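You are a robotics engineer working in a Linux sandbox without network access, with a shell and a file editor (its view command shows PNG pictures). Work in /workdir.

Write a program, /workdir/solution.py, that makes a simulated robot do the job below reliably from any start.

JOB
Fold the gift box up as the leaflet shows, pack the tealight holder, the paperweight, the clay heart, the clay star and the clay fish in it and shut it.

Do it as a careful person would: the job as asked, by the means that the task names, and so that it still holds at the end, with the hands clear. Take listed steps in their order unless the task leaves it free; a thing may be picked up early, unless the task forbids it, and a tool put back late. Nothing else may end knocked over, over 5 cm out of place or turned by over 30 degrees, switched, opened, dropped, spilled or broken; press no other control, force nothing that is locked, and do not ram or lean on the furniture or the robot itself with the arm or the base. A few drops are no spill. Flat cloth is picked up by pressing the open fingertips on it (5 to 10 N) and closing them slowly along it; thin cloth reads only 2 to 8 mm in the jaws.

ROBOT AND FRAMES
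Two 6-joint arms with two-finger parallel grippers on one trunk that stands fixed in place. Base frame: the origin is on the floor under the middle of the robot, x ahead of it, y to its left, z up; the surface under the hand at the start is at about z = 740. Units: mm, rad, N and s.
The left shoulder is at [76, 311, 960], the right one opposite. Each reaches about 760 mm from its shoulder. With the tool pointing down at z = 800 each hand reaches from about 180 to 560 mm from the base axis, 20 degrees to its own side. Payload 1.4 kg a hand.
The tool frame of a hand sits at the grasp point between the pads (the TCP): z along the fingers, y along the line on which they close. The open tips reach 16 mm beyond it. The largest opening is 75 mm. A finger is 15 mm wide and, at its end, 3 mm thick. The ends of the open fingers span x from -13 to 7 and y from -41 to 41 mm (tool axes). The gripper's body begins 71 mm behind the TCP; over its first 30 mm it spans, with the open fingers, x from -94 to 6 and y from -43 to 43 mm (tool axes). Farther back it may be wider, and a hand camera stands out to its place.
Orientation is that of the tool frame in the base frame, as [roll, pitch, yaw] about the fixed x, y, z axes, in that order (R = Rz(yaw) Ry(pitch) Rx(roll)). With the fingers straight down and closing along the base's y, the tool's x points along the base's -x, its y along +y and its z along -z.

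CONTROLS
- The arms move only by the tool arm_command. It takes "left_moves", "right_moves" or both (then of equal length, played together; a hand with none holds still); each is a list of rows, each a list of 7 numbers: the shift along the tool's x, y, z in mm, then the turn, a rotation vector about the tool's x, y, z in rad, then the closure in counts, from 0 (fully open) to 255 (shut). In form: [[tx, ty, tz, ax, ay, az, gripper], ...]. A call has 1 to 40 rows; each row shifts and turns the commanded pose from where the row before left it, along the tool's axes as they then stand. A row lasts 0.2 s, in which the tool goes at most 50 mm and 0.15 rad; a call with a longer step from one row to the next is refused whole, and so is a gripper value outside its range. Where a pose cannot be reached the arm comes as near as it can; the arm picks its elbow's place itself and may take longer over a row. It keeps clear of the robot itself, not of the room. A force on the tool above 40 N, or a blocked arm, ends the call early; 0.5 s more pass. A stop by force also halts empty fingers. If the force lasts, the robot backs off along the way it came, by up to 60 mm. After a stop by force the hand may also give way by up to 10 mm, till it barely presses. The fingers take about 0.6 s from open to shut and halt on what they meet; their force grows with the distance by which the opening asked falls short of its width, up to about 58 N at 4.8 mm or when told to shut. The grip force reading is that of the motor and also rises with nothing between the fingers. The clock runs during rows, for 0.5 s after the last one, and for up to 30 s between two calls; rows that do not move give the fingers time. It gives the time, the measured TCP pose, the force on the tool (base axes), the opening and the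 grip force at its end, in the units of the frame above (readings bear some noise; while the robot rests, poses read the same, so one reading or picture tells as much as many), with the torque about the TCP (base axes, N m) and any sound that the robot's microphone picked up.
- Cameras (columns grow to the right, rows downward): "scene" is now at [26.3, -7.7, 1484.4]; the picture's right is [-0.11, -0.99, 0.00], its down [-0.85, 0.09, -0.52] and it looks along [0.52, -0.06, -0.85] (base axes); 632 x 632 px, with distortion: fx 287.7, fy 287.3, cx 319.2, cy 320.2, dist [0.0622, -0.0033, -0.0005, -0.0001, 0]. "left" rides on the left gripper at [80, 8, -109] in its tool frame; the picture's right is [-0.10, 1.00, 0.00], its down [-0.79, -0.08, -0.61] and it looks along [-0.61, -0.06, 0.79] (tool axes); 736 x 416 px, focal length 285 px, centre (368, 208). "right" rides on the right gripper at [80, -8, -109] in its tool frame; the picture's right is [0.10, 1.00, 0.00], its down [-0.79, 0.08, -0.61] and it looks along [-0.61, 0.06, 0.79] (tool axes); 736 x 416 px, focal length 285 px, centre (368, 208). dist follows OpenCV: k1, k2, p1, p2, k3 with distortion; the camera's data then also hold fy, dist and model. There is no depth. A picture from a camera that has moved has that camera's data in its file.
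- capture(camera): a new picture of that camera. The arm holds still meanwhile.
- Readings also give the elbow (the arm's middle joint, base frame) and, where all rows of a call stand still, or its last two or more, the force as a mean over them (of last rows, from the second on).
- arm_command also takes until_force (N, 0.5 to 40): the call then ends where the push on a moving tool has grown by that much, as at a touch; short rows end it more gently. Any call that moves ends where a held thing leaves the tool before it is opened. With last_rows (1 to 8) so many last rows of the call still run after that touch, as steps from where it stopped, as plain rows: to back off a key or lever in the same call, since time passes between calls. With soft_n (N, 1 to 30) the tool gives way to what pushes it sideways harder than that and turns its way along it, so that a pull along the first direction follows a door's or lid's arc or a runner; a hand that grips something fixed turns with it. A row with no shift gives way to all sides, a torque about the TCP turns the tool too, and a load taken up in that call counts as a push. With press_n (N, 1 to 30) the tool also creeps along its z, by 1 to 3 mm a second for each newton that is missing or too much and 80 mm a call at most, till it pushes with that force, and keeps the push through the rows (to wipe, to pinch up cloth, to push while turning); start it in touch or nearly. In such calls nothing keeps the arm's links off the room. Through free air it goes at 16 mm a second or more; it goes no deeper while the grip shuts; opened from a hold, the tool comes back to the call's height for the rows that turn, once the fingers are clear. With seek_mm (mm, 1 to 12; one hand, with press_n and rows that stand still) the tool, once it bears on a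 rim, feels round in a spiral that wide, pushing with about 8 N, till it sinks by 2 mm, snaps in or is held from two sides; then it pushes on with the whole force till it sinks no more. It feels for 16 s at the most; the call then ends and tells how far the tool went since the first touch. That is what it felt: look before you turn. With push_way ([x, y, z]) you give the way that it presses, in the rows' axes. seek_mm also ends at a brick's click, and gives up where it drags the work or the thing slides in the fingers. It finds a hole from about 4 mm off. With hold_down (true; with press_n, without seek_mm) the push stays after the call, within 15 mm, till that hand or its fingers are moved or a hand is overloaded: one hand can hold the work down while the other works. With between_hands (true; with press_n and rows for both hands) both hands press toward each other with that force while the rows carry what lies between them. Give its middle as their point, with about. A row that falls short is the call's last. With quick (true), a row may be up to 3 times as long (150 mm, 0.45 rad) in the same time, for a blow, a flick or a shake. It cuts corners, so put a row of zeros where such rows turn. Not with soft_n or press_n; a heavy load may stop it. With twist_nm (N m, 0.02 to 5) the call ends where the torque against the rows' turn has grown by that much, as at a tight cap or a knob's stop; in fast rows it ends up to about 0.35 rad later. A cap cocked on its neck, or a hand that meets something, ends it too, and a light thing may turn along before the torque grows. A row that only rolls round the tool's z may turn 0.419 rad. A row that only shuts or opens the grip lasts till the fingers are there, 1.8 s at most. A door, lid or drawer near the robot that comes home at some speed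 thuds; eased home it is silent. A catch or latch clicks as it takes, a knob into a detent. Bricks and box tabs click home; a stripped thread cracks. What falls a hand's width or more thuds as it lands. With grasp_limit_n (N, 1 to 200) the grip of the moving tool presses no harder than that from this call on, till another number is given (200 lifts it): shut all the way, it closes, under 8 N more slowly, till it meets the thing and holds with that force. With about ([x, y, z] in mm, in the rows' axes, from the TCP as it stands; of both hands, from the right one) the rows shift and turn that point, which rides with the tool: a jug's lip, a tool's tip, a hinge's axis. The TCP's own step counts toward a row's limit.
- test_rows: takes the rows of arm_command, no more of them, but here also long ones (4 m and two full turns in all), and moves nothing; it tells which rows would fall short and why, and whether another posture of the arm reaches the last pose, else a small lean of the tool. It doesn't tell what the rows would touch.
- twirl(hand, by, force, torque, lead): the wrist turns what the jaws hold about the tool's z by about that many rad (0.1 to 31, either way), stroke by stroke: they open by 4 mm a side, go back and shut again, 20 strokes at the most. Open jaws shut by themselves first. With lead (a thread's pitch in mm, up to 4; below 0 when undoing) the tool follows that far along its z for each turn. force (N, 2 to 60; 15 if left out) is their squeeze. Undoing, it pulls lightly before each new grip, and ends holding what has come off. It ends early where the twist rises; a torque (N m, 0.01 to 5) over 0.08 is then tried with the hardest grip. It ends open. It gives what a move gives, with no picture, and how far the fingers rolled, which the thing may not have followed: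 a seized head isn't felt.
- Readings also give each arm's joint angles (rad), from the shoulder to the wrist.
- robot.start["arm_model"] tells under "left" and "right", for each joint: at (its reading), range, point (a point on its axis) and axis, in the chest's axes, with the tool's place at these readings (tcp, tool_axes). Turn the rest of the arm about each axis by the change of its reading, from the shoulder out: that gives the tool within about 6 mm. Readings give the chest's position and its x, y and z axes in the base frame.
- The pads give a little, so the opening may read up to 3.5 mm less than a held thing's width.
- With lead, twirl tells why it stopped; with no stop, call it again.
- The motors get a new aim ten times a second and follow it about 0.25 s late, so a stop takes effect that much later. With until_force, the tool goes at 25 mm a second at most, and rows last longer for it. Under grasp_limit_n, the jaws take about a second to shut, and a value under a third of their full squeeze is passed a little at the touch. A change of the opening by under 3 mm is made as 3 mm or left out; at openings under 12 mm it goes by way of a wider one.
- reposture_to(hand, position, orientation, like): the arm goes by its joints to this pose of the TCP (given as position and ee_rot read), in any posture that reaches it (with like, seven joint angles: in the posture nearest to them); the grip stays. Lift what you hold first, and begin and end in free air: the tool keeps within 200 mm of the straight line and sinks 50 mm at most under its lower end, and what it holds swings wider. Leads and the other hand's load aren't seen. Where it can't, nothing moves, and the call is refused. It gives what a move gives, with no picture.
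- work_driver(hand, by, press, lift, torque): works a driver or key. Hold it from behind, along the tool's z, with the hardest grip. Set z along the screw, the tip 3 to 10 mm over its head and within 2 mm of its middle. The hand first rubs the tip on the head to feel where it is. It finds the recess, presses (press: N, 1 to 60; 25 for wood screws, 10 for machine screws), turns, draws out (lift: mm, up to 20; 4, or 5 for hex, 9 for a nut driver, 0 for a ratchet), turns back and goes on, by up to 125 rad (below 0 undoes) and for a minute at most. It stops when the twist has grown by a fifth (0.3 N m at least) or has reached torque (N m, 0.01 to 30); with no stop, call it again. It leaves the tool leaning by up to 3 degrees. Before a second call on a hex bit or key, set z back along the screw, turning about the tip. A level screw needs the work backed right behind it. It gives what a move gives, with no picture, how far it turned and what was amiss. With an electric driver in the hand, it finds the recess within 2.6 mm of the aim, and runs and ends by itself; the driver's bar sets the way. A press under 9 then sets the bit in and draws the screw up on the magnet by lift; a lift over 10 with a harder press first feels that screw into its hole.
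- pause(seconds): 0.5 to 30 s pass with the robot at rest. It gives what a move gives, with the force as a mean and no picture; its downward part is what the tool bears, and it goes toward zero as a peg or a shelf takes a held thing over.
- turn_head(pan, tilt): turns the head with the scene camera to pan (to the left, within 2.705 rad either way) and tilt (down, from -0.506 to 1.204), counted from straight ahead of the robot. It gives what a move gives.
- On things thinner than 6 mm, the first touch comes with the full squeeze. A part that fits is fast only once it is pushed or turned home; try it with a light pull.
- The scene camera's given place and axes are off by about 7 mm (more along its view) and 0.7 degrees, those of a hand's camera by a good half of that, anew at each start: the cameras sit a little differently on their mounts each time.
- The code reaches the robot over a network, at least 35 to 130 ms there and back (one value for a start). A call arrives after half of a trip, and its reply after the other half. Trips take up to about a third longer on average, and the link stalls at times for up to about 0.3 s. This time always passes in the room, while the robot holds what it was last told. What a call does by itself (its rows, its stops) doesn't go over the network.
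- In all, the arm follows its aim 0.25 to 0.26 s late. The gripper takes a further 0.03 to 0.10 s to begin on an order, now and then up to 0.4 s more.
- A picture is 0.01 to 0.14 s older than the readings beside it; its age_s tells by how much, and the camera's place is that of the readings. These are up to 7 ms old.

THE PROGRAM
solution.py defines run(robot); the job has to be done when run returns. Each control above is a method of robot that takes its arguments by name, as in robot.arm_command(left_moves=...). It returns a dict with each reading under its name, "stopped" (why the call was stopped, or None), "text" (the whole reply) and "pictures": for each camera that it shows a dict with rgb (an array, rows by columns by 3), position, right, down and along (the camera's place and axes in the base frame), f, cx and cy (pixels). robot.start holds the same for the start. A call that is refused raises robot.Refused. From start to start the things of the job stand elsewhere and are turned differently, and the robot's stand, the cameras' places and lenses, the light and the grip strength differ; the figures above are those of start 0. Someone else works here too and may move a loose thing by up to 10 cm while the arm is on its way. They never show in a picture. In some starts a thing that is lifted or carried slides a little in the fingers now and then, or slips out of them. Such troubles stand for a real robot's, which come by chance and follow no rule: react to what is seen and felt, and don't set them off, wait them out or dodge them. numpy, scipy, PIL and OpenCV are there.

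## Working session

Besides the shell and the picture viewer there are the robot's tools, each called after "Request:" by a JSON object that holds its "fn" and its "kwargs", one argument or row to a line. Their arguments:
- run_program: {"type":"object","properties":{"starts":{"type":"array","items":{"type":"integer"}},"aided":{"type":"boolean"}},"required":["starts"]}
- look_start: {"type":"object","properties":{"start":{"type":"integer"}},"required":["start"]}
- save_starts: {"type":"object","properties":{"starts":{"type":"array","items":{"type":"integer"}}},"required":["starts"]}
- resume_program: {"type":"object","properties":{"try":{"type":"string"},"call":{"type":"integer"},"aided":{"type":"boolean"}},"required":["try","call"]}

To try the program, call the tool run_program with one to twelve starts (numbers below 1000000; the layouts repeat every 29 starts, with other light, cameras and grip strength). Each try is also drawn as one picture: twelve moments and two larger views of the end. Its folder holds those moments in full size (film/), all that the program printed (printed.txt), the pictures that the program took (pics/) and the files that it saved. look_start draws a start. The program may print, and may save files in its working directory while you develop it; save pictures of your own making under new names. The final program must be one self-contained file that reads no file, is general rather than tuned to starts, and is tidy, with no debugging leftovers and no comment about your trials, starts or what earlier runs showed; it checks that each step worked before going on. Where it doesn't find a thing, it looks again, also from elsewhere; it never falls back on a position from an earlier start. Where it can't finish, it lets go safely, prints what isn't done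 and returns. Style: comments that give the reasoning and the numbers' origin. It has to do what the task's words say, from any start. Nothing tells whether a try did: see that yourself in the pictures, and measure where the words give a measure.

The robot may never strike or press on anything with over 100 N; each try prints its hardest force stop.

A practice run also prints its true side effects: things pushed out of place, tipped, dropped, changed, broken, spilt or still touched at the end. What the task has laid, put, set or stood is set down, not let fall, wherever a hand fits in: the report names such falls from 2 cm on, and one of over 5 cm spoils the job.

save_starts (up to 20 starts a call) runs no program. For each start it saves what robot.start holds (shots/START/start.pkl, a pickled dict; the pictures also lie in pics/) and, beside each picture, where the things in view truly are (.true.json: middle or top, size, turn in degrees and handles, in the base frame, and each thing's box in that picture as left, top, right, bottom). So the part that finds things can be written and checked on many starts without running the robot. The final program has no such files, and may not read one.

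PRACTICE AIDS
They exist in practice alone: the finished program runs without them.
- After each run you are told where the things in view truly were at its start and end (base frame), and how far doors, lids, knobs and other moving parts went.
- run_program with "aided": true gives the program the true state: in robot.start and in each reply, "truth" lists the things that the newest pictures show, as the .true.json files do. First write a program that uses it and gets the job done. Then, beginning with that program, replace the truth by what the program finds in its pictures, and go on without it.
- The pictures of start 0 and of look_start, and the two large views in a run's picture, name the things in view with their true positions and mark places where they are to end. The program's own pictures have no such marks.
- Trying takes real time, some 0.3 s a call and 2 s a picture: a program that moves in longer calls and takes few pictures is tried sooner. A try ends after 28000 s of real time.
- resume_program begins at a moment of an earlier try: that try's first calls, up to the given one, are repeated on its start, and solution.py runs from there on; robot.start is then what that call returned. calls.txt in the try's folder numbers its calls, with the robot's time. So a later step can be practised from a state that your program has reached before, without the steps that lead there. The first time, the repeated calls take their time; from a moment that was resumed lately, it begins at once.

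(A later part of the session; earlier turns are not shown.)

Request:
{"fn": "run_program", "kwargs": {
  "starts": [4,5,10,15,20,22,14,19],
  "aided": true
}}

```text
start 4: the program ran to its end; ended at 1551 s after 431 calls; force stops 0; side effects: none; picture: runs/072_start4/film.png
truly, at the start (base frame, mm): gift box middle [480.0, 117.0, 741.0], turned -157.0 degrees; tealight holder middle [457.0, -325.0, 749.0], turned -98.0 degrees; gift box inside top [480.0, 116.0, 743.0], turned -157.0 degrees; paperweight middle [730.0, -304.0, 749.0], turned -57.0 degrees; clay heart middle [419.0, 468.0, 748.0], turned -175.0 degrees; clay star middle [625.0, 493.0, 748.0], turned -19.0 degrees; clay fish middle [490.0, 379.0, 748.0], turned -22.0 degrees; gift box right side middle [367.0, 69.0, 741.0], turned to 0.0 degrees (shut 90.0, open 0.0); gift box right back ear middle [412.0, -34.0, 741.0], turned to 0.0 degrees (shut 90.0, open 0.0); gift box right front ear middle [323.0, 172.0, 741.0], turned to -0.0 degrees (shut 90.0, open 0.0); gift box right lid wing middle [465.0, -131.0, 741.0], turned to 0.0 degrees (shut 90.0, open 0.0); gift box back wall middle [524.0, 14.0, 741.0], turned to -0.0 degrees (shut 90.0, open 0.0); gift box lid middle [566.0, -84.0, 741.0], turned to 0.0 degrees (shut 90.0, open 0.0); gift box front wall middle [435.0, 220.0, 741.0], turned to -0.0 degrees (shut 90.0, open 0.0); gift box wall top middle [424.0, 247.0, 741.0], turned to -0.0 degrees (shut 90.0, open 0.0); gift box inner wall middle [413.0, 273.0, 741.0], turned to -0.0 degrees (shut 90.0, open 0.0)
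truly, at the end (base frame, mm): gift box middle [437.0, 43.0, 742.0], turned -178.0 degrees; tealight holder middle [399.0, -404.0, 749.0], turned -108.0 degrees; gift box inside top [437.0, 42.0, 743.0], turned -178.0 degrees; paperweight middle [730.0, -304.0, 749.0], turned -57.0 degrees; clay heart middle [419.0, 468.0, 748.0], turned -175.0 degrees; clay star middle [625.0, 493.0, 748.0], turned -19.0 degrees; clay fish middle [386.0, 382.0, 748.0], turned -62.0 degrees; gift box lid flap middle [447.0, -278.0, 742.0], turned to 0.5 degrees (shut 90.0, open 0.0); gift box right lid wing middle [341.0, -182.0, 758.0], turned to 57.8 degrees (shut 90.0, open 0.0); gift box inner wall middle [431.0, 213.0, 742.0], turned to 0.1 degrees (shut 90.0, open 0.0); gift box right front ear middle [329.0, 152.0, 767.0], turned to -11.3 degrees (shut 90.0, open 0.0); gift box wall top middle [432.0, 184.0, 742.0], turned to -0.1 degrees (shut 90.0, open 0.0); gift box lid middle [444.0, -176.0, 741.0], turned to 0.0 degrees (shut 90.0, open 0.0); gift box front wall middle [433.0, 156.0, 742.0], turned to 0.0 degrees (shut 90.0, open 0.0); gift box left lid wing middle [533.0, -176.0, 761.0], turned to 97.0 degrees (shut 90.0, open 0.0)
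truly, parts that move: gift box right side turns from 90 (shut) to 0 (open) degrees: 0 at the start, 0 to 145.4 on the way, 85.9 at the end; gift box right back ear turns from 90 (shut) to 0 (open) degrees: 0 at the start, -25.7 to 0.1 on the way, -11.2 at the end; gift box right front ear turns from 90 (shut) to 0 (open) degrees: -0 at the start, -25.7 to -0 on the way, -11.3 at the end; gift box right lid wing turns from 90 (shut) to 0 (open) degrees: 0 at the start, 0 to 98.6 on the way, 57.8 at the end; gift box back wall turns from 90 (shut) to 0 (open) degrees: -0 at the start, -0.1 to 0.2 on the way, -0 at the end; gift box lid turns from 90 (shut) to 0 (open) degrees: 0 at the start, -0.2 to 0.1 on the way, 0 at the end; gift box front wall turns from 90 (shut) to 0 (open) degrees: -0 at the start, -0 to 0.1 on the way, 0 at the end; gift box wall top turns from 90 (shut) to 0 (open) degrees: -0 at the start, -0.2 to -0 on the way, -0.1 at the end

start 5: the program ran to its end; ended at 538 s after 209 calls; force stops 0; side effects: none; picture: runs/072_start5/film.png
truly, at the start (base frame, mm): gift box middle [403.0, 32.0, 741.0], turned 168.0 degrees; tealight holder middle [416.0, -411.0, 749.0], turned 24.0 degrees; gift box inside top [403.0, 30.0, 743.0], turned 168.0 degrees; paperweight middle [269.0, -363.0, 749.0], turned 143.0 degrees; clay heart middle [280.0, 313.0, 748.0], turned 90.0 degrees; clay star middle [439.0, 317.0, 748.0], turned 133.0 degrees; clay fish middle [221.0, 392.0, 748.0], turned -80.0 degrees; gift box back wall middle [380.0, -78.0, 741.0], turned to -0.0 degrees (shut 90.0, open 0.0); gift box inner wall middle [437.0, 198.0, 741.0], turned to -0.0 degrees (shut 90.0, open 0.0); gift box right back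 ear middle [261.0, -53.0, 741.0], turned to 0.0 degrees (shut 90.0, open 0.0); gift box wall top middle [432.0, 170.0, 741.0], turned to -0.0 degrees (shut 90.0, open 0.0); gift box right front ear middle [306.0, 167.0, 741.0], turned to -0.0 degrees (shut 90.0, open 0.0); gift box lid middle [358.0, -183.0, 741.0], turned to 0.0 degrees (shut 90.0, open 0.0); gift box front wall middle [426.0, 142.0, 741.0], turned to -0.0 degrees (shut 90.0, open 0.0); gift box right lid wing middle [248.0, -163.0, 741.0], turned to 0.0 degrees (shut 90.0, open 0.0); gift box right side middle [283.0, 57.0, 741.0], turned to 0.0 degrees (shut 90.0, open 0.0)
truly, at the end (base frame, mm): gift box middle [382.0, 13.0, 741.0], turned -180.0 degrees; tealight holder middle [416.0, -411.0, 749.0], turned 24.0 degrees; gift box inside top [382.0, 11.0, 743.0], turned -180.0 degrees; paperweight middle [326.0, -411.0, 749.0], turned 143.0 degrees; clay heart middle [280.0, 313.0, 748.0], turned 90.0 degrees; clay star middle [439.0, 317.0, 748.0], turned 133.0 degrees; clay fish middle [221.0, 392.0, 748.0], turned -80.0 degrees; gift box lid flap middle [383.0, -309.0, 742.0], turned to 0.0 degrees (shut 90.0, open 0.0); gift box right lid wing middle [270.0, -210.0, 742.0], turned to 0.1 degrees (shut 90.0, open 0.0); gift box lid middle [382.0, -206.0, 741.0], turned to 0.0 degrees (shut 90.0, open 0.0); gift box inner wall middle [381.0, 183.0, 742.0], turned to 0.2 degrees (shut 90.0, open 0.0); gift box left lid wing middle [494.0, -209.0, 742.0], turned to 0.2 degrees (shut 90.0, open 0.0); gift box wall top middle [381.0, 154.0, 742.0], turned to -0.2 degrees (shut 90.0, open 0.0); gift box right front ear middle [277.0, 125.0, 767.0], turned to -11.3 degrees (shut 90.0, open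 0.0); gift box front wall middle [381.0, 125.0, 742.0], turned to 0.0 degrees (shut 90.0, open 0.0); gift box right back ear middle [278.0, -98.0, 767.0], turned to -11.3 degrees (shut 90.0, open 0.0)
truly, parts that move: gift box back wall turns from 90 (shut) to 0 (open) degrees: -0 at the start, -0 to 0.1 on the way, -0 at the end; gift box inner wall turns from 90 (shut) to 0 (open) degrees: -0 at the start, -0 to 0.2 on the way, 0.2 at the end; gift box right back ear turns from 90 (shut) to 0 (open) degrees: 0 at the start, -25.7 to 0.1 on the way, -11.3 at the end; gift box wall top turns from 90 (shut) to 0 (open) degrees: -0 at the start, -0.2 to -0 on the way, -0.2 at the end; gift box right front ear turns from 90 (shut) to 0 (open) degrees: -0 at the start, -25.7 to -0 on the way, -11.3 at the end; gift box lid turns from 90 (shut) to 0 (open) degrees: 0 at the start, -0.1 to 0 on the way, 0 at the end; gift box front wall turns from 90 (shut) to 0 (open) degrees: -0 at the start, -0 to 0.1 on the way, 0 at the end; gift box right lid wing turns from 90 (shut) to 0 (open) degrees: 0 at the start, 0 to 0.1 on the way, 0.1 at the end

start 10: the program ran to its end; ended at 497 s after 205 calls; force stops 0; side effects: none; picture: runs/072_start10/film.png
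truly, at the start (base frame, mm): gift box middle [439.0, 125.0, 741.0], turned 154.0 degrees; tealight holder middle [750.0, -305.0, 749.0], turned 3.0 degrees; gift box inside top [438.0, 124.0, 743.0], turned 154.0 degrees; paperweight middle [434.0, -492.0, 749.0], turned -91.0 degrees; clay heart middle [341.0, 372.0, 748.0], turned -44.0 degrees; clay star middle [695.0, 285.0, 748.0], turned -36.0 degrees; clay fish middle [444.0, 429.0, 748.0], turned -167.0 degrees; gift box right lid wing middle [242.0, -27.0, 741.0], turned to 0.0 degrees (shut 90.0, open 0.0); gift box right side middle [329.0, 178.0, 741.0], turned to 0.0 degrees (shut 90.0, open 0.0); gift box lid middle [344.0, -72.0, 741.0], turned to -0.0 degrees (shut 90.0, open 0.0); gift box right front ear middle [378.0, 280.0, 741.0], turned to -0.0 degrees (shut 90.0, open 0.0); gift box lid flap middle [300.0, -165.0, 741.0], turned to 0.0 degrees (shut 90.0, open 0.0); gift box right back ear middle [281.0, 77.0, 741.0], turned to 0.0 degrees (shut 90.0, open 0.0); gift box back wall middle [391.0, 24.0, 741.0], turned to -0.0 degrees (shut 90.0, open 0.0); gift box front wall middle [488.0, 227.0, 741.0], turned to -0.0 degrees (shut 90.0, open 0.0); gift box wall top middle [500.0, 253.0, 741.0], turned to -0.0 degrees (shut 90.0, open 0.0)
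truly, at the end (base frame, mm): gift box middle [399.0, 8.0, 741.0], turned 179.0 degrees; tealight holder middle [750.0, -305.0, 749.0], turned 3.0 degrees; gift box inside top [399.0, 6.0, 743.0], turned 179.0 degrees; paperweight middle [434.0, -492.0, 749.0], turned -91.0 degrees; clay heart middle [341.0, 372.0, 748.0], turned -44.0 degrees; clay star middle [695.0, 285.0, 748.0], turned -36.0 degrees; clay fish middle [444.0, 429.0, 748.0], turned -167.0 degrees; gift box lid flap middle [391.0, -314.0, 741.0], turned to 0.0 degrees (shut 90.0, open 0.0); gift box right lid wing middle [282.0, -212.0, 742.0], turned to 0.1 degrees (shut 90.0, open 0.0); gift box lid middle [394.0, -212.0, 742.0], turned to -0.0 degrees (shut 90.0, open 0.0); gift box inner wall middle [403.0, 177.0, 742.0], turned to 0.1 degrees (shut 90.0, open 0.0); gift box right front ear middle [300.0, 122.0, 767.0], turned to -6.0 degrees (shut 90.0, open 0.0); gift box wall top middle [402.0, 149.0, 742.0], turned to -0.1 degrees (shut 90.0, open 0.0); gift box left lid wing middle [506.0, -218.0, 742.0], turned to 0.1 degrees (shut 90.0, open 0.0); gift box right back ear middle [295.0, -102.0, 767.0], turned to -6.0 degrees (shut 90.0, open 0.0); gift box front wall middle [402.0, 120.0, 742.0], turned to 0.2 degrees (shut 90.0, open 0.0)
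truly, parts that move: gift box right lid wing turns from 90 (shut) to 0 (open) degrees: 0 at the start, 0 to 0.1 on the way, 0.1 at the end; gift box right side turns from 90 (shut) to 0 (open) degrees: 0 at the start, 0 to 142.4 on the way, 84.6 at the end; gift box lid turns from 90 (shut) to 0 (open) degrees: -0 at the start, -0.1 to -0 on the way, -0 at the end; gift box right front ear turns from 90 (shut) to 0 (open) degrees: -0 at the start, -17.5 to -0 on the way, -6 at the end; gift box lid flap turns from 90 (shut) to 0 (open) degrees: 0 at the start, -0.1 to 0 on the way, 0 at the end; gift box right back ear turns from 90 (shut) to 0 (open) degrees: 0 at the start, -17.4 to 0.2 on the way, -6 at the end; gift box back wall turns from 90 (shut) to 0 (open) degrees: -0 at the start, -0 to 0.1 on the way, 0 at the end; gift box front wall turns from 90 (shut) to 0 (open) degrees: -0 at the start, -0 to 0.2 on the way, 0.2 at the end

start 15: the program ran to its end; ended at 1042 s after 392 calls; force stops 0; side effects: none; picture: runs/072_start15/film.png
truly, at the start (base frame, mm): gift box middle [484.0, 75.0, 741.0], turned 172.0 degrees; tealight holder middle [413.0, -497.0, 749.0], turned 97.0 degrees; gift box inside top [484.0, 74.0, 743.0], turned 172.0 degrees; paperweight middle [643.0, -338.0, 749.0], turned -160.0 degrees; clay heart middle [421.0, 387.0, 748.0], turned 126.0 degrees; clay star middle [701.0, 327.0, 748.0], turned 129.0 degrees; clay fish middle [768.0, 234.0, 748.0], turned -109.0 degrees; gift box lid flap middle [438.0, -243.0, 741.0], turned to 0.0 degrees (shut 90.0, open 0.0); gift box right lid wing middle [342.0, -129.0, 741.0], turned to 0.0 degrees (shut 90.0, open 0.0); gift box right front ear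 middle [379.0, 204.0, 741.0], turned to -0.0 degrees (shut 90.0, open 0.0); gift box inner wall middle [508.0, 243.0, 741.0], turned to -0.0 degrees (shut 90.0, open 0.0); gift box lid middle [453.0, -142.0, 741.0], turned to 0.0 degrees (shut 90.0, open 0.0)
truly, at the end (base frame, mm): gift box middle [415.0, 207.0, 742.0], turned -155.0 degrees; tealight holder middle [413.0, -497.0, 749.0], turned 97.0 degrees; gift box inside top [416.0, 205.0, 743.0], turned -155.0 degrees; paperweight middle [643.0, -338.0, 749.0], turned -160.0 degrees; clay heart middle [355.0, 475.0, 748.0], turned 74.0 degrees; clay star middle [701.0, 327.0, 748.0], turned 129.0 degrees; clay fish middle [768.0, 234.0, 748.0], turned -109.0 degrees; gift box inner wall middle [343.0, 361.0, 742.0], turned to 0.1 degrees (shut 90.0, open 0.0); gift box wall top middle [355.0, 335.0, 741.0], turned to -0.0 degrees (shut 90.0, open 0.0); gift box left front ear middle [465.0, 353.0, 765.0], turned to -11.5 degrees (shut 90.0, open 0.0); gift box front wall middle [368.0, 309.0, 742.0], turned to 0.0 degrees (shut 90.0, open 0.0); gift box right front ear middle [273.0, 264.0, 767.0], turned to -13.8 degrees (shut 90.0, open 0.0); gift box left side middle [507.0, 250.0, 767.0], turned to 78.7 degrees (shut 90.0, open 0.0); gift box right side middle [326.0, 166.0, 767.0], turned to 86.8 degrees (shut 90.0, open 0.0)
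truly, parts that move: gift box lid flap turns from 90 (shut) to 0 (open) degrees: 0 at the start, -0.1 to 0.3 on the way, 0.3 at the end; gift box right lid wing turns from 90 (shut) to 0 (open) degrees: 0 at the start, 0 to 164.3 on the way, 69.8 at the end; gift box right front ear turns from 90 (shut) to 0 (open) degrees: -0 at the start, -29.5 to -0 on the way, -13.8 at the end; gift box inner wall turns from 90 (shut) to 0 (open) degrees: -0 at the start, -0 to 0.3 on the way, 0.1 at the end; gift box lid turns from 90 (shut) to 0 (open) degrees: 0 at the start, -0.1 to 0.1 on the way, 0.1 at the end; gift box wall top turns from 90 (shut) to 0 (open) degrees: -0 at the start, -0.2 to -0 on the way, -0 at the end; gift box front wall turns from 90 (shut) to 0 (open) degrees: -0 at the start, -0.1 to 0.2 on the way, 0 at the end; gift box right side turns from 90 (shut) to 0 (open) degrees: 0 at the start, 0 to 147.1 on the way, 86.8 at the end

start 20: the program ran to its end; ended at 539 s after 212 calls; force stops 0; side effects: none; picture: runs/072_start20/film.png
truly, at the start (base frame, mm): gift box middle [471.0, 10.0, 741.0], turned -177.0 degrees; tealight holder middle [374.0, -436.0, 749.0], turned -5.0 degrees; gift box inside top [471.0, 8.0, 743.0], turned -177.0 degrees; paperweight middle [628.0, -410.0, 749.0], turned 0.0 degrees; clay heart middle [577.0, 281.0, 748.0], turned -18.0 degrees; clay star middle [382.0, 244.0, 748.0], turned -1.0 degrees; clay fish middle [749.0, 169.0, 748.0], turned 42.0 degrees; gift box right back ear middle [354.0, -107.0, 741.0], turned to 0.0 degrees (shut 90.0, open 0.0); gift box right lid wing middle [369.0, -217.0, 741.0], turned to 0.0 degrees (shut 90.0, open 0.0); gift box right front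 ear middle [344.0, 117.0, 741.0], turned to -0.0 degrees (shut 90.0, open 0.0); gift box right side middle [349.0, 5.0, 741.0], turned to 0.0 degrees (shut 90.0, open 0.0); gift box wall top middle [464.0, 151.0, 741.0], turned to -0.0 degrees (shut 90.0, open 0.0); gift box front wall middle [466.0, 122.0, 741.0], turned to -0.0 degrees (shut 90.0, open 0.0); gift box inner wall middle [463.0, 180.0, 741.0], turned to -0.0 degrees (shut 90.0, open 0.0); gift box lid middle [480.0, -209.0, 741.0], turned to 0.0 degrees (shut 90.0, open 0.0); gift box back wall middle [476.0, -102.0, 741.0], turned to -0.0 degrees (shut 90.0, open 0.0)
truly, at the end (base frame, mm): gift box middle [392.0, 14.0, 741.0], turned 179.0 degrees; tealight holder middle [374.0, -436.0, 749.0], turned -5.0 degrees; gift box inside top [392.0, 12.0, 743.0], turned 179.0 degrees; paperweight middle [628.0, -410.0, 749.0], turned 0.0 degrees; clay heart middle [577.0, 281.0, 748.0], turned -18.0 degrees; clay star middle [376.0, 387.0, 748.0], turned 24.0 degrees; clay fish middle [749.0, 169.0, 748.0], turned 42.0 degrees; gift box lid flap middle [385.0, -308.0, 741.0], turned to 0.0 degrees (shut 90.0, open 0.0); gift box right lid wing middle [276.0, -206.0, 742.0], turned to 0.1 degrees (shut 90.0, open 0.0); gift box lid middle [388.0, -205.0, 742.0], turned to -0.0 degrees (shut 90.0, open 0.0); gift box inner wall middle [396.0, 183.0, 742.0], turned to 0.1 degrees (shut 90.0, open 0.0); gift box left lid wing middle [499.0, -211.0, 742.0], turned to 0.0 degrees (shut 90.0, open 0.0); gift box right front ear middle [291.0, 128.0, 767.0], turned to -11.1 degrees (shut 90.0, open 0.0); gift box wall top middle [396.0, 155.0, 742.0], turned to -0.1 degrees (shut 90.0, open 0.0); gift box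 right back ear middle [286.0, -95.0, 767.0], turned to -11.1 degrees (shut 90.0, open 0.0); gift box front wall middle [395.0, 126.0, 742.0], turned to 0.2 degrees (shut 90.0, open 0.0)
truly, parts that move: gift box right back ear turns from 90 (shut) to 0 (open) degrees: 0 at the start, -25.2 to 0.1 on the way, -11.1 at the end; gift box right lid wing turns from 90 (shut) to 0 (open) degrees: 0 at the start, 0 to 0.1 on the way, 0.1 at the end; gift box right front ear turns from 90 (shut) to 0 (open) degrees: -0 at the start, -25.2 to 0.1 on the way, -11.1 at the end; gift box right side turns from 90 (shut) to 0 (open) degrees: 0 at the start, -0.3 to 145.2 on the way, 86.3 at the end; gift box wall top turns from 90 (shut) to 0 (open) degrees: -0 at the start, -0.2 to -0 on the way, -0.1 at the end; gift box front wall turns from 90 (shut) to 0 (open) degrees: -0 at the start, -0 to 0.3 on the way, 0.2 at the end; gift box inner wall turns from 90 (shut) to 0 (open) degrees: -0 at the start, -0 to 0.2 on the way, 0.1 at the end; gift box lid turns from 90 (shut) to 0 (open) degrees: 0 at the start, -0.1 to 0 on the way, -0 at the end

start 22: the program ran to its end; ended at 1011 s after 382 calls; force stops 0; side effects: none; picture: runs/072_start22/film.png
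truly, at the start (base frame, mm): gift box middle [349.0, 9.0, 741.0], turned -174.0 degrees; tealight holder middle [384.0, -489.0, 749.0], turned 94.0 degrees; gift box inside top [349.0, 7.0, 743.0], turned -174.0 degrees; paperweight middle [482.0, -448.0, 749.0], turned 83.0 degrees; clay heart middle [223.0, 355.0, 748.0], turned 31.0 degrees; clay star middle [296.0, 278.0, 748.0], turned 166.0 degrees; clay fish middle [635.0, 208.0, 748.0], turned -89.0 degrees; gift box front wall middle [338.0, 121.0, 741.0], turned to -0.0 degrees (shut 90.0, open 0.0); gift box wall top middle [335.0, 150.0, 741.0], turned to -0.0 degrees (shut 90.0, open 0.0); gift box inner wall middle [332.0, 178.0, 741.0], turned to -0.0 degrees (shut 90.0, open 0.0); gift box right front ear middle [216.0, 109.0, 741.0], turned to -0.0 degrees (shut 90.0, open 0.0); gift box right side middle [227.0, -3.0, 741.0], turned to 0.0 degrees (shut 90.0, open 0.0); gift box left front ear middle [459.0, 133.0, 741.0], turned to -0.0 degrees (shut 90.0, open 0.0); gift box left side middle [470.0, 21.0, 741.0], turned to 0.0 degrees (shut 90.0, open 0.0); gift box right back ear middle [238.0, -114.0, 741.0], turned to 0.0 degrees (shut 90.0, open 0.0); gift box right lid wing middle [259.0, -223.0, 741.0], turned to 0.0 degrees (shut 90.0, open 0.0)
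truly, at the end (base frame, mm): gift box middle [384.0, 20.0, 741.0], turned -176.0 degrees; tealight holder middle [384.0, -489.0, 749.0], turned 94.0 degrees; gift box inside top [384.0, 18.0, 743.0], turned -176.0 degrees; paperweight middle [482.0, -448.0, 749.0], turned 83.0 degrees; clay heart middle [223.0, 355.0, 748.0], turned 31.0 degrees; clay star middle [296.0, 278.0, 748.0], turned 166.0 degrees; clay fish middle [635.0, 208.0, 748.0], turned -89.0 degrees; gift box lid flap middle [407.0, -290.0, 760.0], turned to 60.4 degrees (shut 90.0, open 0.0); gift box right lid wing middle [310.0, -209.0, 761.0], turned to 93.9 degrees (shut 90.0, open 0.0); gift box lid middle [400.0, -199.0, 742.0], turned to -0.1 degrees (shut 90.0, open 0.0); gift box inner wall middle [372.0, 189.0, 743.0], turned to 3.1 degrees (shut 90.0, open 0.0); gift box left lid wing middle [491.0, -196.0, 761.0], turned to 94.5 degrees (shut 90.0, open 0.0); gift box wall top middle [374.0, 161.0, 742.0], turned to 0.2 degrees (shut 90.0, open 0.0); gift box right front ear middle [272.0, 124.0, 767.0], turned to -13.3 degrees (shut 90.0, open 0.0); gift box front wall middle [376.0, 132.0, 742.0], turned to 0.0 degrees (shut 90.0, open 0.0); gift box right back ear middle [288.0, -98.0, 767.0], turned to -13.3 degrees (shut 90.0, open 0.0)
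truly, parts that move: gift box front wall turns from 90 (shut) to 0 (open) degrees: -0 at the start, -0.1 to 0.2 on the way, 0 at the end; gift box wall top turns from 90 (shut) to 0 (open) degrees: -0 at the start, -0.1 to 15 on the way, 0.2 at the end; gift box inner wall turns from 90 (shut) to 0 (open) degrees: -0 at the start, -0.4 to 16.7 on the way, 3.1 at the end; gift box right front ear turns from 90 (shut) to 0 (open) degrees: -0 at the start, -29.7 to -0 on the way, -13.3 at the end; gift box right side turns from 90 (shut) to 0 (open) degrees: 0 at the start, 0 to 147.2 on the way, 87.2 at the end; gift box left front ear turns from 90 (shut) to 0 (open) degrees: -0 at the start, -27.1 to -0 on the way, -12.2 at the end; gift box left side turns from 90 (shut) to 0 (open) degrees: 0 at the start, 0 to 145.9 on the way, 86.5 at the end; gift box right back ear turns from 90 (shut) to 0 (open) degrees: 0 at the start, -29.7 to 0.1 on the way, -13.3 at the end

start 14: the program ran to its end; ended at 503 s after 195 calls; force stops 0; side effects: none; picture: runs/072_start14/film.png
truly, at the start (base frame, mm): gift box middle [481.0, 68.0, 741.0], turned -169.0 degrees; tealight holder middle [411.0, -412.0, 749.0], turned 85.0 degrees; gift box inside top [482.0, 67.0, 743.0], turned -169.0 degrees; paperweight middle [696.0, -373.0, 749.0], turned -143.0 degrees; clay heart middle [471.0, 371.0, 748.0], turned -2.0 degrees; clay star middle [384.0, 308.0, 748.0], turned 85.0 degrees; clay fish middle [586.0, 373.0, 748.0], turned -150.0 degrees; gift box right front ear middle [340.0, 155.0, 741.0], turned to -0.0 degrees (shut 90.0, open 0.0); gift box right side middle [361.0, 45.0, 741.0], turned to 0.0 degrees (shut 90.0, open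 0.0); gift box front wall middle [460.0, 179.0, 741.0], turned to -0.0 degrees (shut 90.0, open 0.0); gift box wall top middle [454.0, 207.0, 741.0], turned to -0.0 degrees (shut 90.0, open 0.0); gift box inner wall middle [449.0, 235.0, 741.0], turned to -0.0 degrees (shut 90.0, open 0.0); gift box right back ear middle [383.0, -65.0, 741.0], turned to 0.0 degrees (shut 90.0, open 0.0); gift box left front ear middle [579.0, 202.0, 741.0], turned to -0.0 degrees (shut 90.0, open 0.0); gift box back wall middle [503.0, -42.0, 741.0], turned to -0.0 degrees (shut 90.0, open 0.0); gift box lid flap middle [543.0, -247.0, 741.0], turned to 0.0 degrees (shut 90.0, open 0.0)
truly, at the end (base frame, mm): gift box middle [412.0, 7.0, 741.0], turned -176.0 degrees; tealight holder middle [411.0, -412.0, 749.0], turned 85.0 degrees; gift box inside top [412.0, 6.0, 743.0], turned -176.0 degrees; paperweight middle [696.0, -373.0, 749.0], turned -143.0 degrees; clay heart middle [471.0, 371.0, 748.0], turned -2.0 degrees; clay star middle [384.0, 308.0, 748.0], turned 85.0 degrees; clay fish middle [586.0, 373.0, 748.0], turned -150.0 degrees; gift box lid flap middle [435.0, -314.0, 742.0], turned to 0.0 degrees (shut 90.0, open 0.0); gift box right lid wing middle [317.0, -223.0, 742.0], turned to 0.1 degrees (shut 90.0, open 0.0); gift box lid middle [428.0, -211.0, 742.0], turned to -0.0 degrees (shut 90.0, open 0.0); gift box inner wall middle [400.0, 177.0, 742.0], turned to 0.1 degrees (shut 90.0, open 0.0); gift box wall top middle [402.0, 148.0, 742.0], turned to -0.1 degrees (shut 90.0, open 0.0); gift box right front ear middle [301.0, 112.0, 767.0], turned to -8.5 degrees (shut 90.0, open 0.0); gift box right back ear middle [318.0, -111.0, 767.0], turned to -8.5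 degrees (shut 90.0, open 0.0); gift box front wall middle [404.0, 119.0, 742.0], turned to 0.1 degrees (shut 90.0, open 0.0); gift box left lid wing middle [540.0, -207.0, 742.0], turned to 0.1 degrees (shut 90.0, open 0.0)
truly, parts that move: gift box right front ear turns from 90 (shut) to 0 (open) degrees: -0 at the start, -20.8 to 0.1 on the way, -8.5 at the end; gift box right side turns from 90 (shut) to 0 (open) degrees: 0 at the start, -0.1 to 143.6 on the way, 85.2 at the end; gift box front wall turns from 90 (shut) to 0 (open) degrees: -0 at the start, -0 to 0.3 on the way, 0.1 at the end; gift box wall top turns from 90 (shut) to 0 (open) degrees: -0 at the start, -0.2 to -0 on the way, -0.1 at the end; gift box inner wall turns from 90 (shut) to 0 (open) degrees: -0 at the start, -0 to 0.2 on the way, 0.1 at the end; gift box right back ear turns from 90 (shut) to 0 (open) degrees: 0 at the start, -20.8 to 0.1 on the way, -8.5 at the end; gift box left front ear turns from 90 (shut) to 0 (open) degrees: -0 at the start, -0 to -0 on the way, 0 at the end; gift box back wall turns from 90 (shut) to 0 (open) degrees: -0 at the start, -0 to 0.1 on the way, 0 at the end

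start 19: the program ran to its end; ended at 1026 s after 392 calls; force stops 0; side effects: none; picture: runs/072_start19/film.png
truly, at the start (base frame, mm): gift box middle [442.0, 10.0, 741.0], turned -172.0 degrees; tealight holder middle [539.0, -443.0, 749.0], turned -73.0 degrees; gift box inside top [443.0, 8.0, 743.0], turned -172.0 degrees; paperweight middle [371.0, -439.0, 749.0], turned -78.0 degrees; clay heart middle [316.0, 271.0, 748.0], turned -161.0 degrees; clay star middle [740.0, 274.0, 748.0], turned -146.0 degrees; clay fish middle [551.0, 265.0, 748.0], turned -42.0 degrees; gift box right lid wing middle [361.0, -226.0, 741.0], turned to 0.0 degrees (shut 90.0, open 0.0); gift box right back ear middle [337.0, -117.0, 741.0], turned to 0.0 degrees (shut 90.0, open 0.0); gift box lid middle [472.0, -208.0, 741.0], turned to 0.0 degrees (shut 90.0, open 0.0); gift box back wall middle [457.0, -101.0, 741.0], turned to -0.0 degrees (shut 90.0, open 0.0); gift box right side middle [321.0, -7.0, 741.0], turned to 0.0 degrees (shut 90.0, open 0.0); gift box lid flap middle [486.0, -309.0, 741.0], turned to 0.0 degrees (shut 90.0, open 0.0); gift box right front ear middle [306.0, 105.0, 741.0], turned to -0.0 degrees (shut 90.0, open 0.0); gift box left lid wing middle [583.0, -196.0, 741.0], turned to 0.0 degrees (shut 90.0, open 0.0); gift box left back ear middle [578.0, -85.0, 741.0], turned to 0.0 degrees (shut 90.0, open 0.0)
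truly, at the end (base frame, mm): gift box middle [395.0, 36.0, 742.0], turned -176.0 degrees; tealight holder middle [539.0, -443.0, 749.0], turned -73.0 degrees; gift box inside top [395.0, 35.0, 743.0], turned -176.0 degrees; paperweight middle [371.0, -439.0, 749.0], turned -78.0 degrees; clay heart middle [363.0, 379.0, 748.0], turned -141.0 degrees; clay star middle [646.0, 280.0, 748.0], turned -145.0 degrees; clay fish middle [551.0, 265.0, 748.0], turned -42.0 degrees; gift box lid flap middle [415.0, -277.0, 757.0], turned to 49.1 degrees (shut 90.0, open 0.0); gift box right lid wing middle [317.0, -191.0, 761.0], turned to 90.9 degrees (shut 90.0, open 0.0); gift box inner wall middle [384.0, 206.0, 744.0], turned to 3.0 degrees (shut 90.0, open 0.0); gift box wall top middle [386.0, 177.0, 742.0], turned to 2.3 degrees (shut 90.0, open 0.0); gift box right front ear middle [284.0, 142.0, 767.0], turned to -10.8 degrees (shut 90.0, open 0.0); gift box lid middle [409.0, -182.0, 742.0], turned to -0.1 degrees (shut 90.0, open 0.0); gift box front wall middle [388.0, 148.0, 742.0], turned to -0.0 degrees (shut 90.0, open 0.0); gift box left lid wing middle [499.0, -180.0, 761.0], turned to 96.3 degrees (shut 90.0, open 0.0); gift box left front ear middle [488.0, 155.0, 767.0], turned to -1.0 degrees (shut 90.0, open 0.0)
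truly, parts that move: gift box right lid wing turns from 90 (shut) to 0 (open) degrees: 0 at the start, -0.3 to 152.9 on the way, 90.9 at the end; gift box right back ear turns from 90 (shut) to 0 (open) degrees: 0 at the start, -24.9 to 0.1 on the way, -10.8 at the end; gift box lid turns from 90 (shut) to 0 (open) degrees: 0 at the start, -0.1 to 0.1 on the way, -0.1 at the end; gift box back wall turns from 90 (shut) to 0 (open) degrees: -0 at the start, -0.1 to 0.1 on the way, 0.1 at the end; gift box right side turns from 90 (shut) to 0 (open) degrees: 0 at the start, 0 to 145.1 on the way, 85.8 at the end; gift box lid flap turns from 90 (shut) to 0 (open) degrees: 0 at the start, 0 to 86.3 on the way, 49.1 at the end; gift box right front ear turns from 90 (shut) to 0 (open) degrees: -0 at the start, -24.9 to -0 on the way, -10.8 at the end; gift box left lid wing turns from 90 (shut) to 0 (open) degrees: 0 at the start, 0 to 164.7 on the way, 96.3 at the end
```

```bash
cd /workdir && ls && wc -l src/*.py && cat dev/s && dev/s 072
```

```text
dev
pics
runs
shots
solution.py
src
start0
tmp
   340 src/1core.py
   460 src/2see.py
   251 src/3station.py
   237 src/4pack.py
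   454 src/5fold.py
   167 src/6lid.py
    13 src/7main.py
    61 src/dev.py
  1983 total
#!/usr/bin/env python
"""s RUN: one summary per start"""
import sys, glob, re
for d in sorted(glob.glob(f'/workdir/runs/{sys.argv[1]}*'), key=lambda d: int(d.split('start')[1])):
    try: L = open(d + '/out.txt').read().split('\n')
    except OSError: print(d, 'no log'); continue
    out, step, looks, times = [], None, {}, ''
    for l in L:
        m = re.match(r'== (\d+) .*call (\d+), (\d+) s, real (\d+), near (-?\d+)', l)
        if m:
            if int(m[5]) < 0: out.append(f'{step}:near{m[5]}')
            step = int(m[1]); looks[step] = 0; times = f'{m[3]}s/{m[4]}r'
        elif l.startswith(' look'):
            looks[step] += 1
            e = re.search(r'err \[ *(-?[\d.]+) +(-?[\d.]+) *\] (-?[\d.]+)', l)
            if e and (max(abs(float(e[1])), abs(float(e[2]))) > 3 or abs(float(e[3])) > 2.5): out.append(f'{step}:err{e[1]},{e[2]},{e[3]}')
        elif l.startswith('TROUBLE'): out.append(f'{step}:T[{l[8:48]}]')
        elif '!! miss' in l: out.append(f'{step}:miss')
        elif 'thud' in l: out.append(f'{step}:thud')
        elif 'left the tool' in l: out.append(f'{step}:left')
        elif l.startswith('== '): out.append(l[3:130])
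    o = []
    for x in out:
        if o and o[-1][0] == x: o[-1][1] += 1
        else: o.append([x, 1])
    usual = {3: 1, 4: 1, 5: 2, 6: 2, 11: 5, 12: 2, 13: 2, 14: 2, 20: 2}
    print(d.split('_')[-1], times, 'looks', ' '.join(f'{k}:{v}' for k, v in looks.items() if k > 2 and v != usual.get(k, 1)), '|', ' '.join(x + (f'x{n}' if n > 1 else '') for x, n in o[:14] + o[14:][-1:]))
start4 656s/995r looks 4:4 6:4 7:5 8:14 | 4:T[stopped in row 1 (right hand): the arm w] 6:T[stopped in row 12 (left hand): the arm w] 6:T[stopped in row 1 (left hand): the arm wa] 7:T[a pose was out of reach] 7:T[the edge of the far wing slipped out of ] 7:near-17 8:T[stopped in row 13 (left hand): the arm w]x6 8:T[the edge of the near wing slipped out of] 8:T[stopped in row 13 (left hand): the arm w]x4 FAILED Trouble('the edge of the near wing does not come up')
start5 266s/429r looks 4:2 6:6 | 6:T[the edge of the far side slipped out of ] 6:T[stopped in row 11 (left hand): the arm w] 6:T[the edge of the far side slipped out of ]x3 6:T[stopped in row 12 (left hand): the arm w] FAILED Trouble('the edge of the far side does not come up')
start10 258s/419r looks 4:2 6:6 | 6:T[the edge of the far side slipped out of ] 6:T[stopped in row 12 (left hand): the arm w]x5 FAILED Trouble('the edge of the far side does not come up')
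start14 245s/386r looks 6:7 | 6:T[stopped in row 12 (left hand): the arm w]x2 6:T[stopped in row 11 (left hand): the arm w] 6:T[stopped in row 12 (left hand): the arm w] 6:T[the edge of the far side slipped out of ] 6:T[stopped in row 12 (left hand): the arm w] FAILED Trouble('the edge of the far side does not come up')
start15 676s/1029r looks 4:3 6:6 7:3 8:9 | 1:miss 6:T[the edge of the far side slipped out of ]x2 6:err-3.6,-0.3,1.4 7:T[the edge of the far wing slipped out of ] 7:err-3.1,-0.5,1.0 7:near-4 8:T[a pose was out of reach] FAILED Trouble('could not fold the near wing up')
start19 1002s/1571r looks 6:4 7:5 8:6 9:2 10:2 11:1 | 6:T[the edge of the far side slipped out of ] 6:T[stopped in row 12 (left hand): the arm w] 6:T[stopped in row 1 (left hand): the arm wa] 7:T[stopped in row 12 (right hand): the arm ]x3 7:near-51 8:T[stopped in row 1 (right hand): the arm w] 10:T[the edge of the top slipped out of the p] DONE call 392 real 1600
start20 304s/478r looks 4:2 5:3 6:6 | 5:T[the edge of the near side slipped out of] 6:T[stopped in row 12 (left hand): the arm w]x6 FAILED Trouble('the edge of the far side does not come up')
start22 1011s/1640r looks 4:3 6:4 7:3 8:6 9:2 10:2 11:0 | 6:T[stopped in row 12 (left hand): the arm w] 7:T[the edge of the far wing slipped out of ] 7:near-8 8:T[stopped in row 13 (left hand): the arm w]x3 10:T[the edge of the top slipped out of the p] DONE call 382 real 1640
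```

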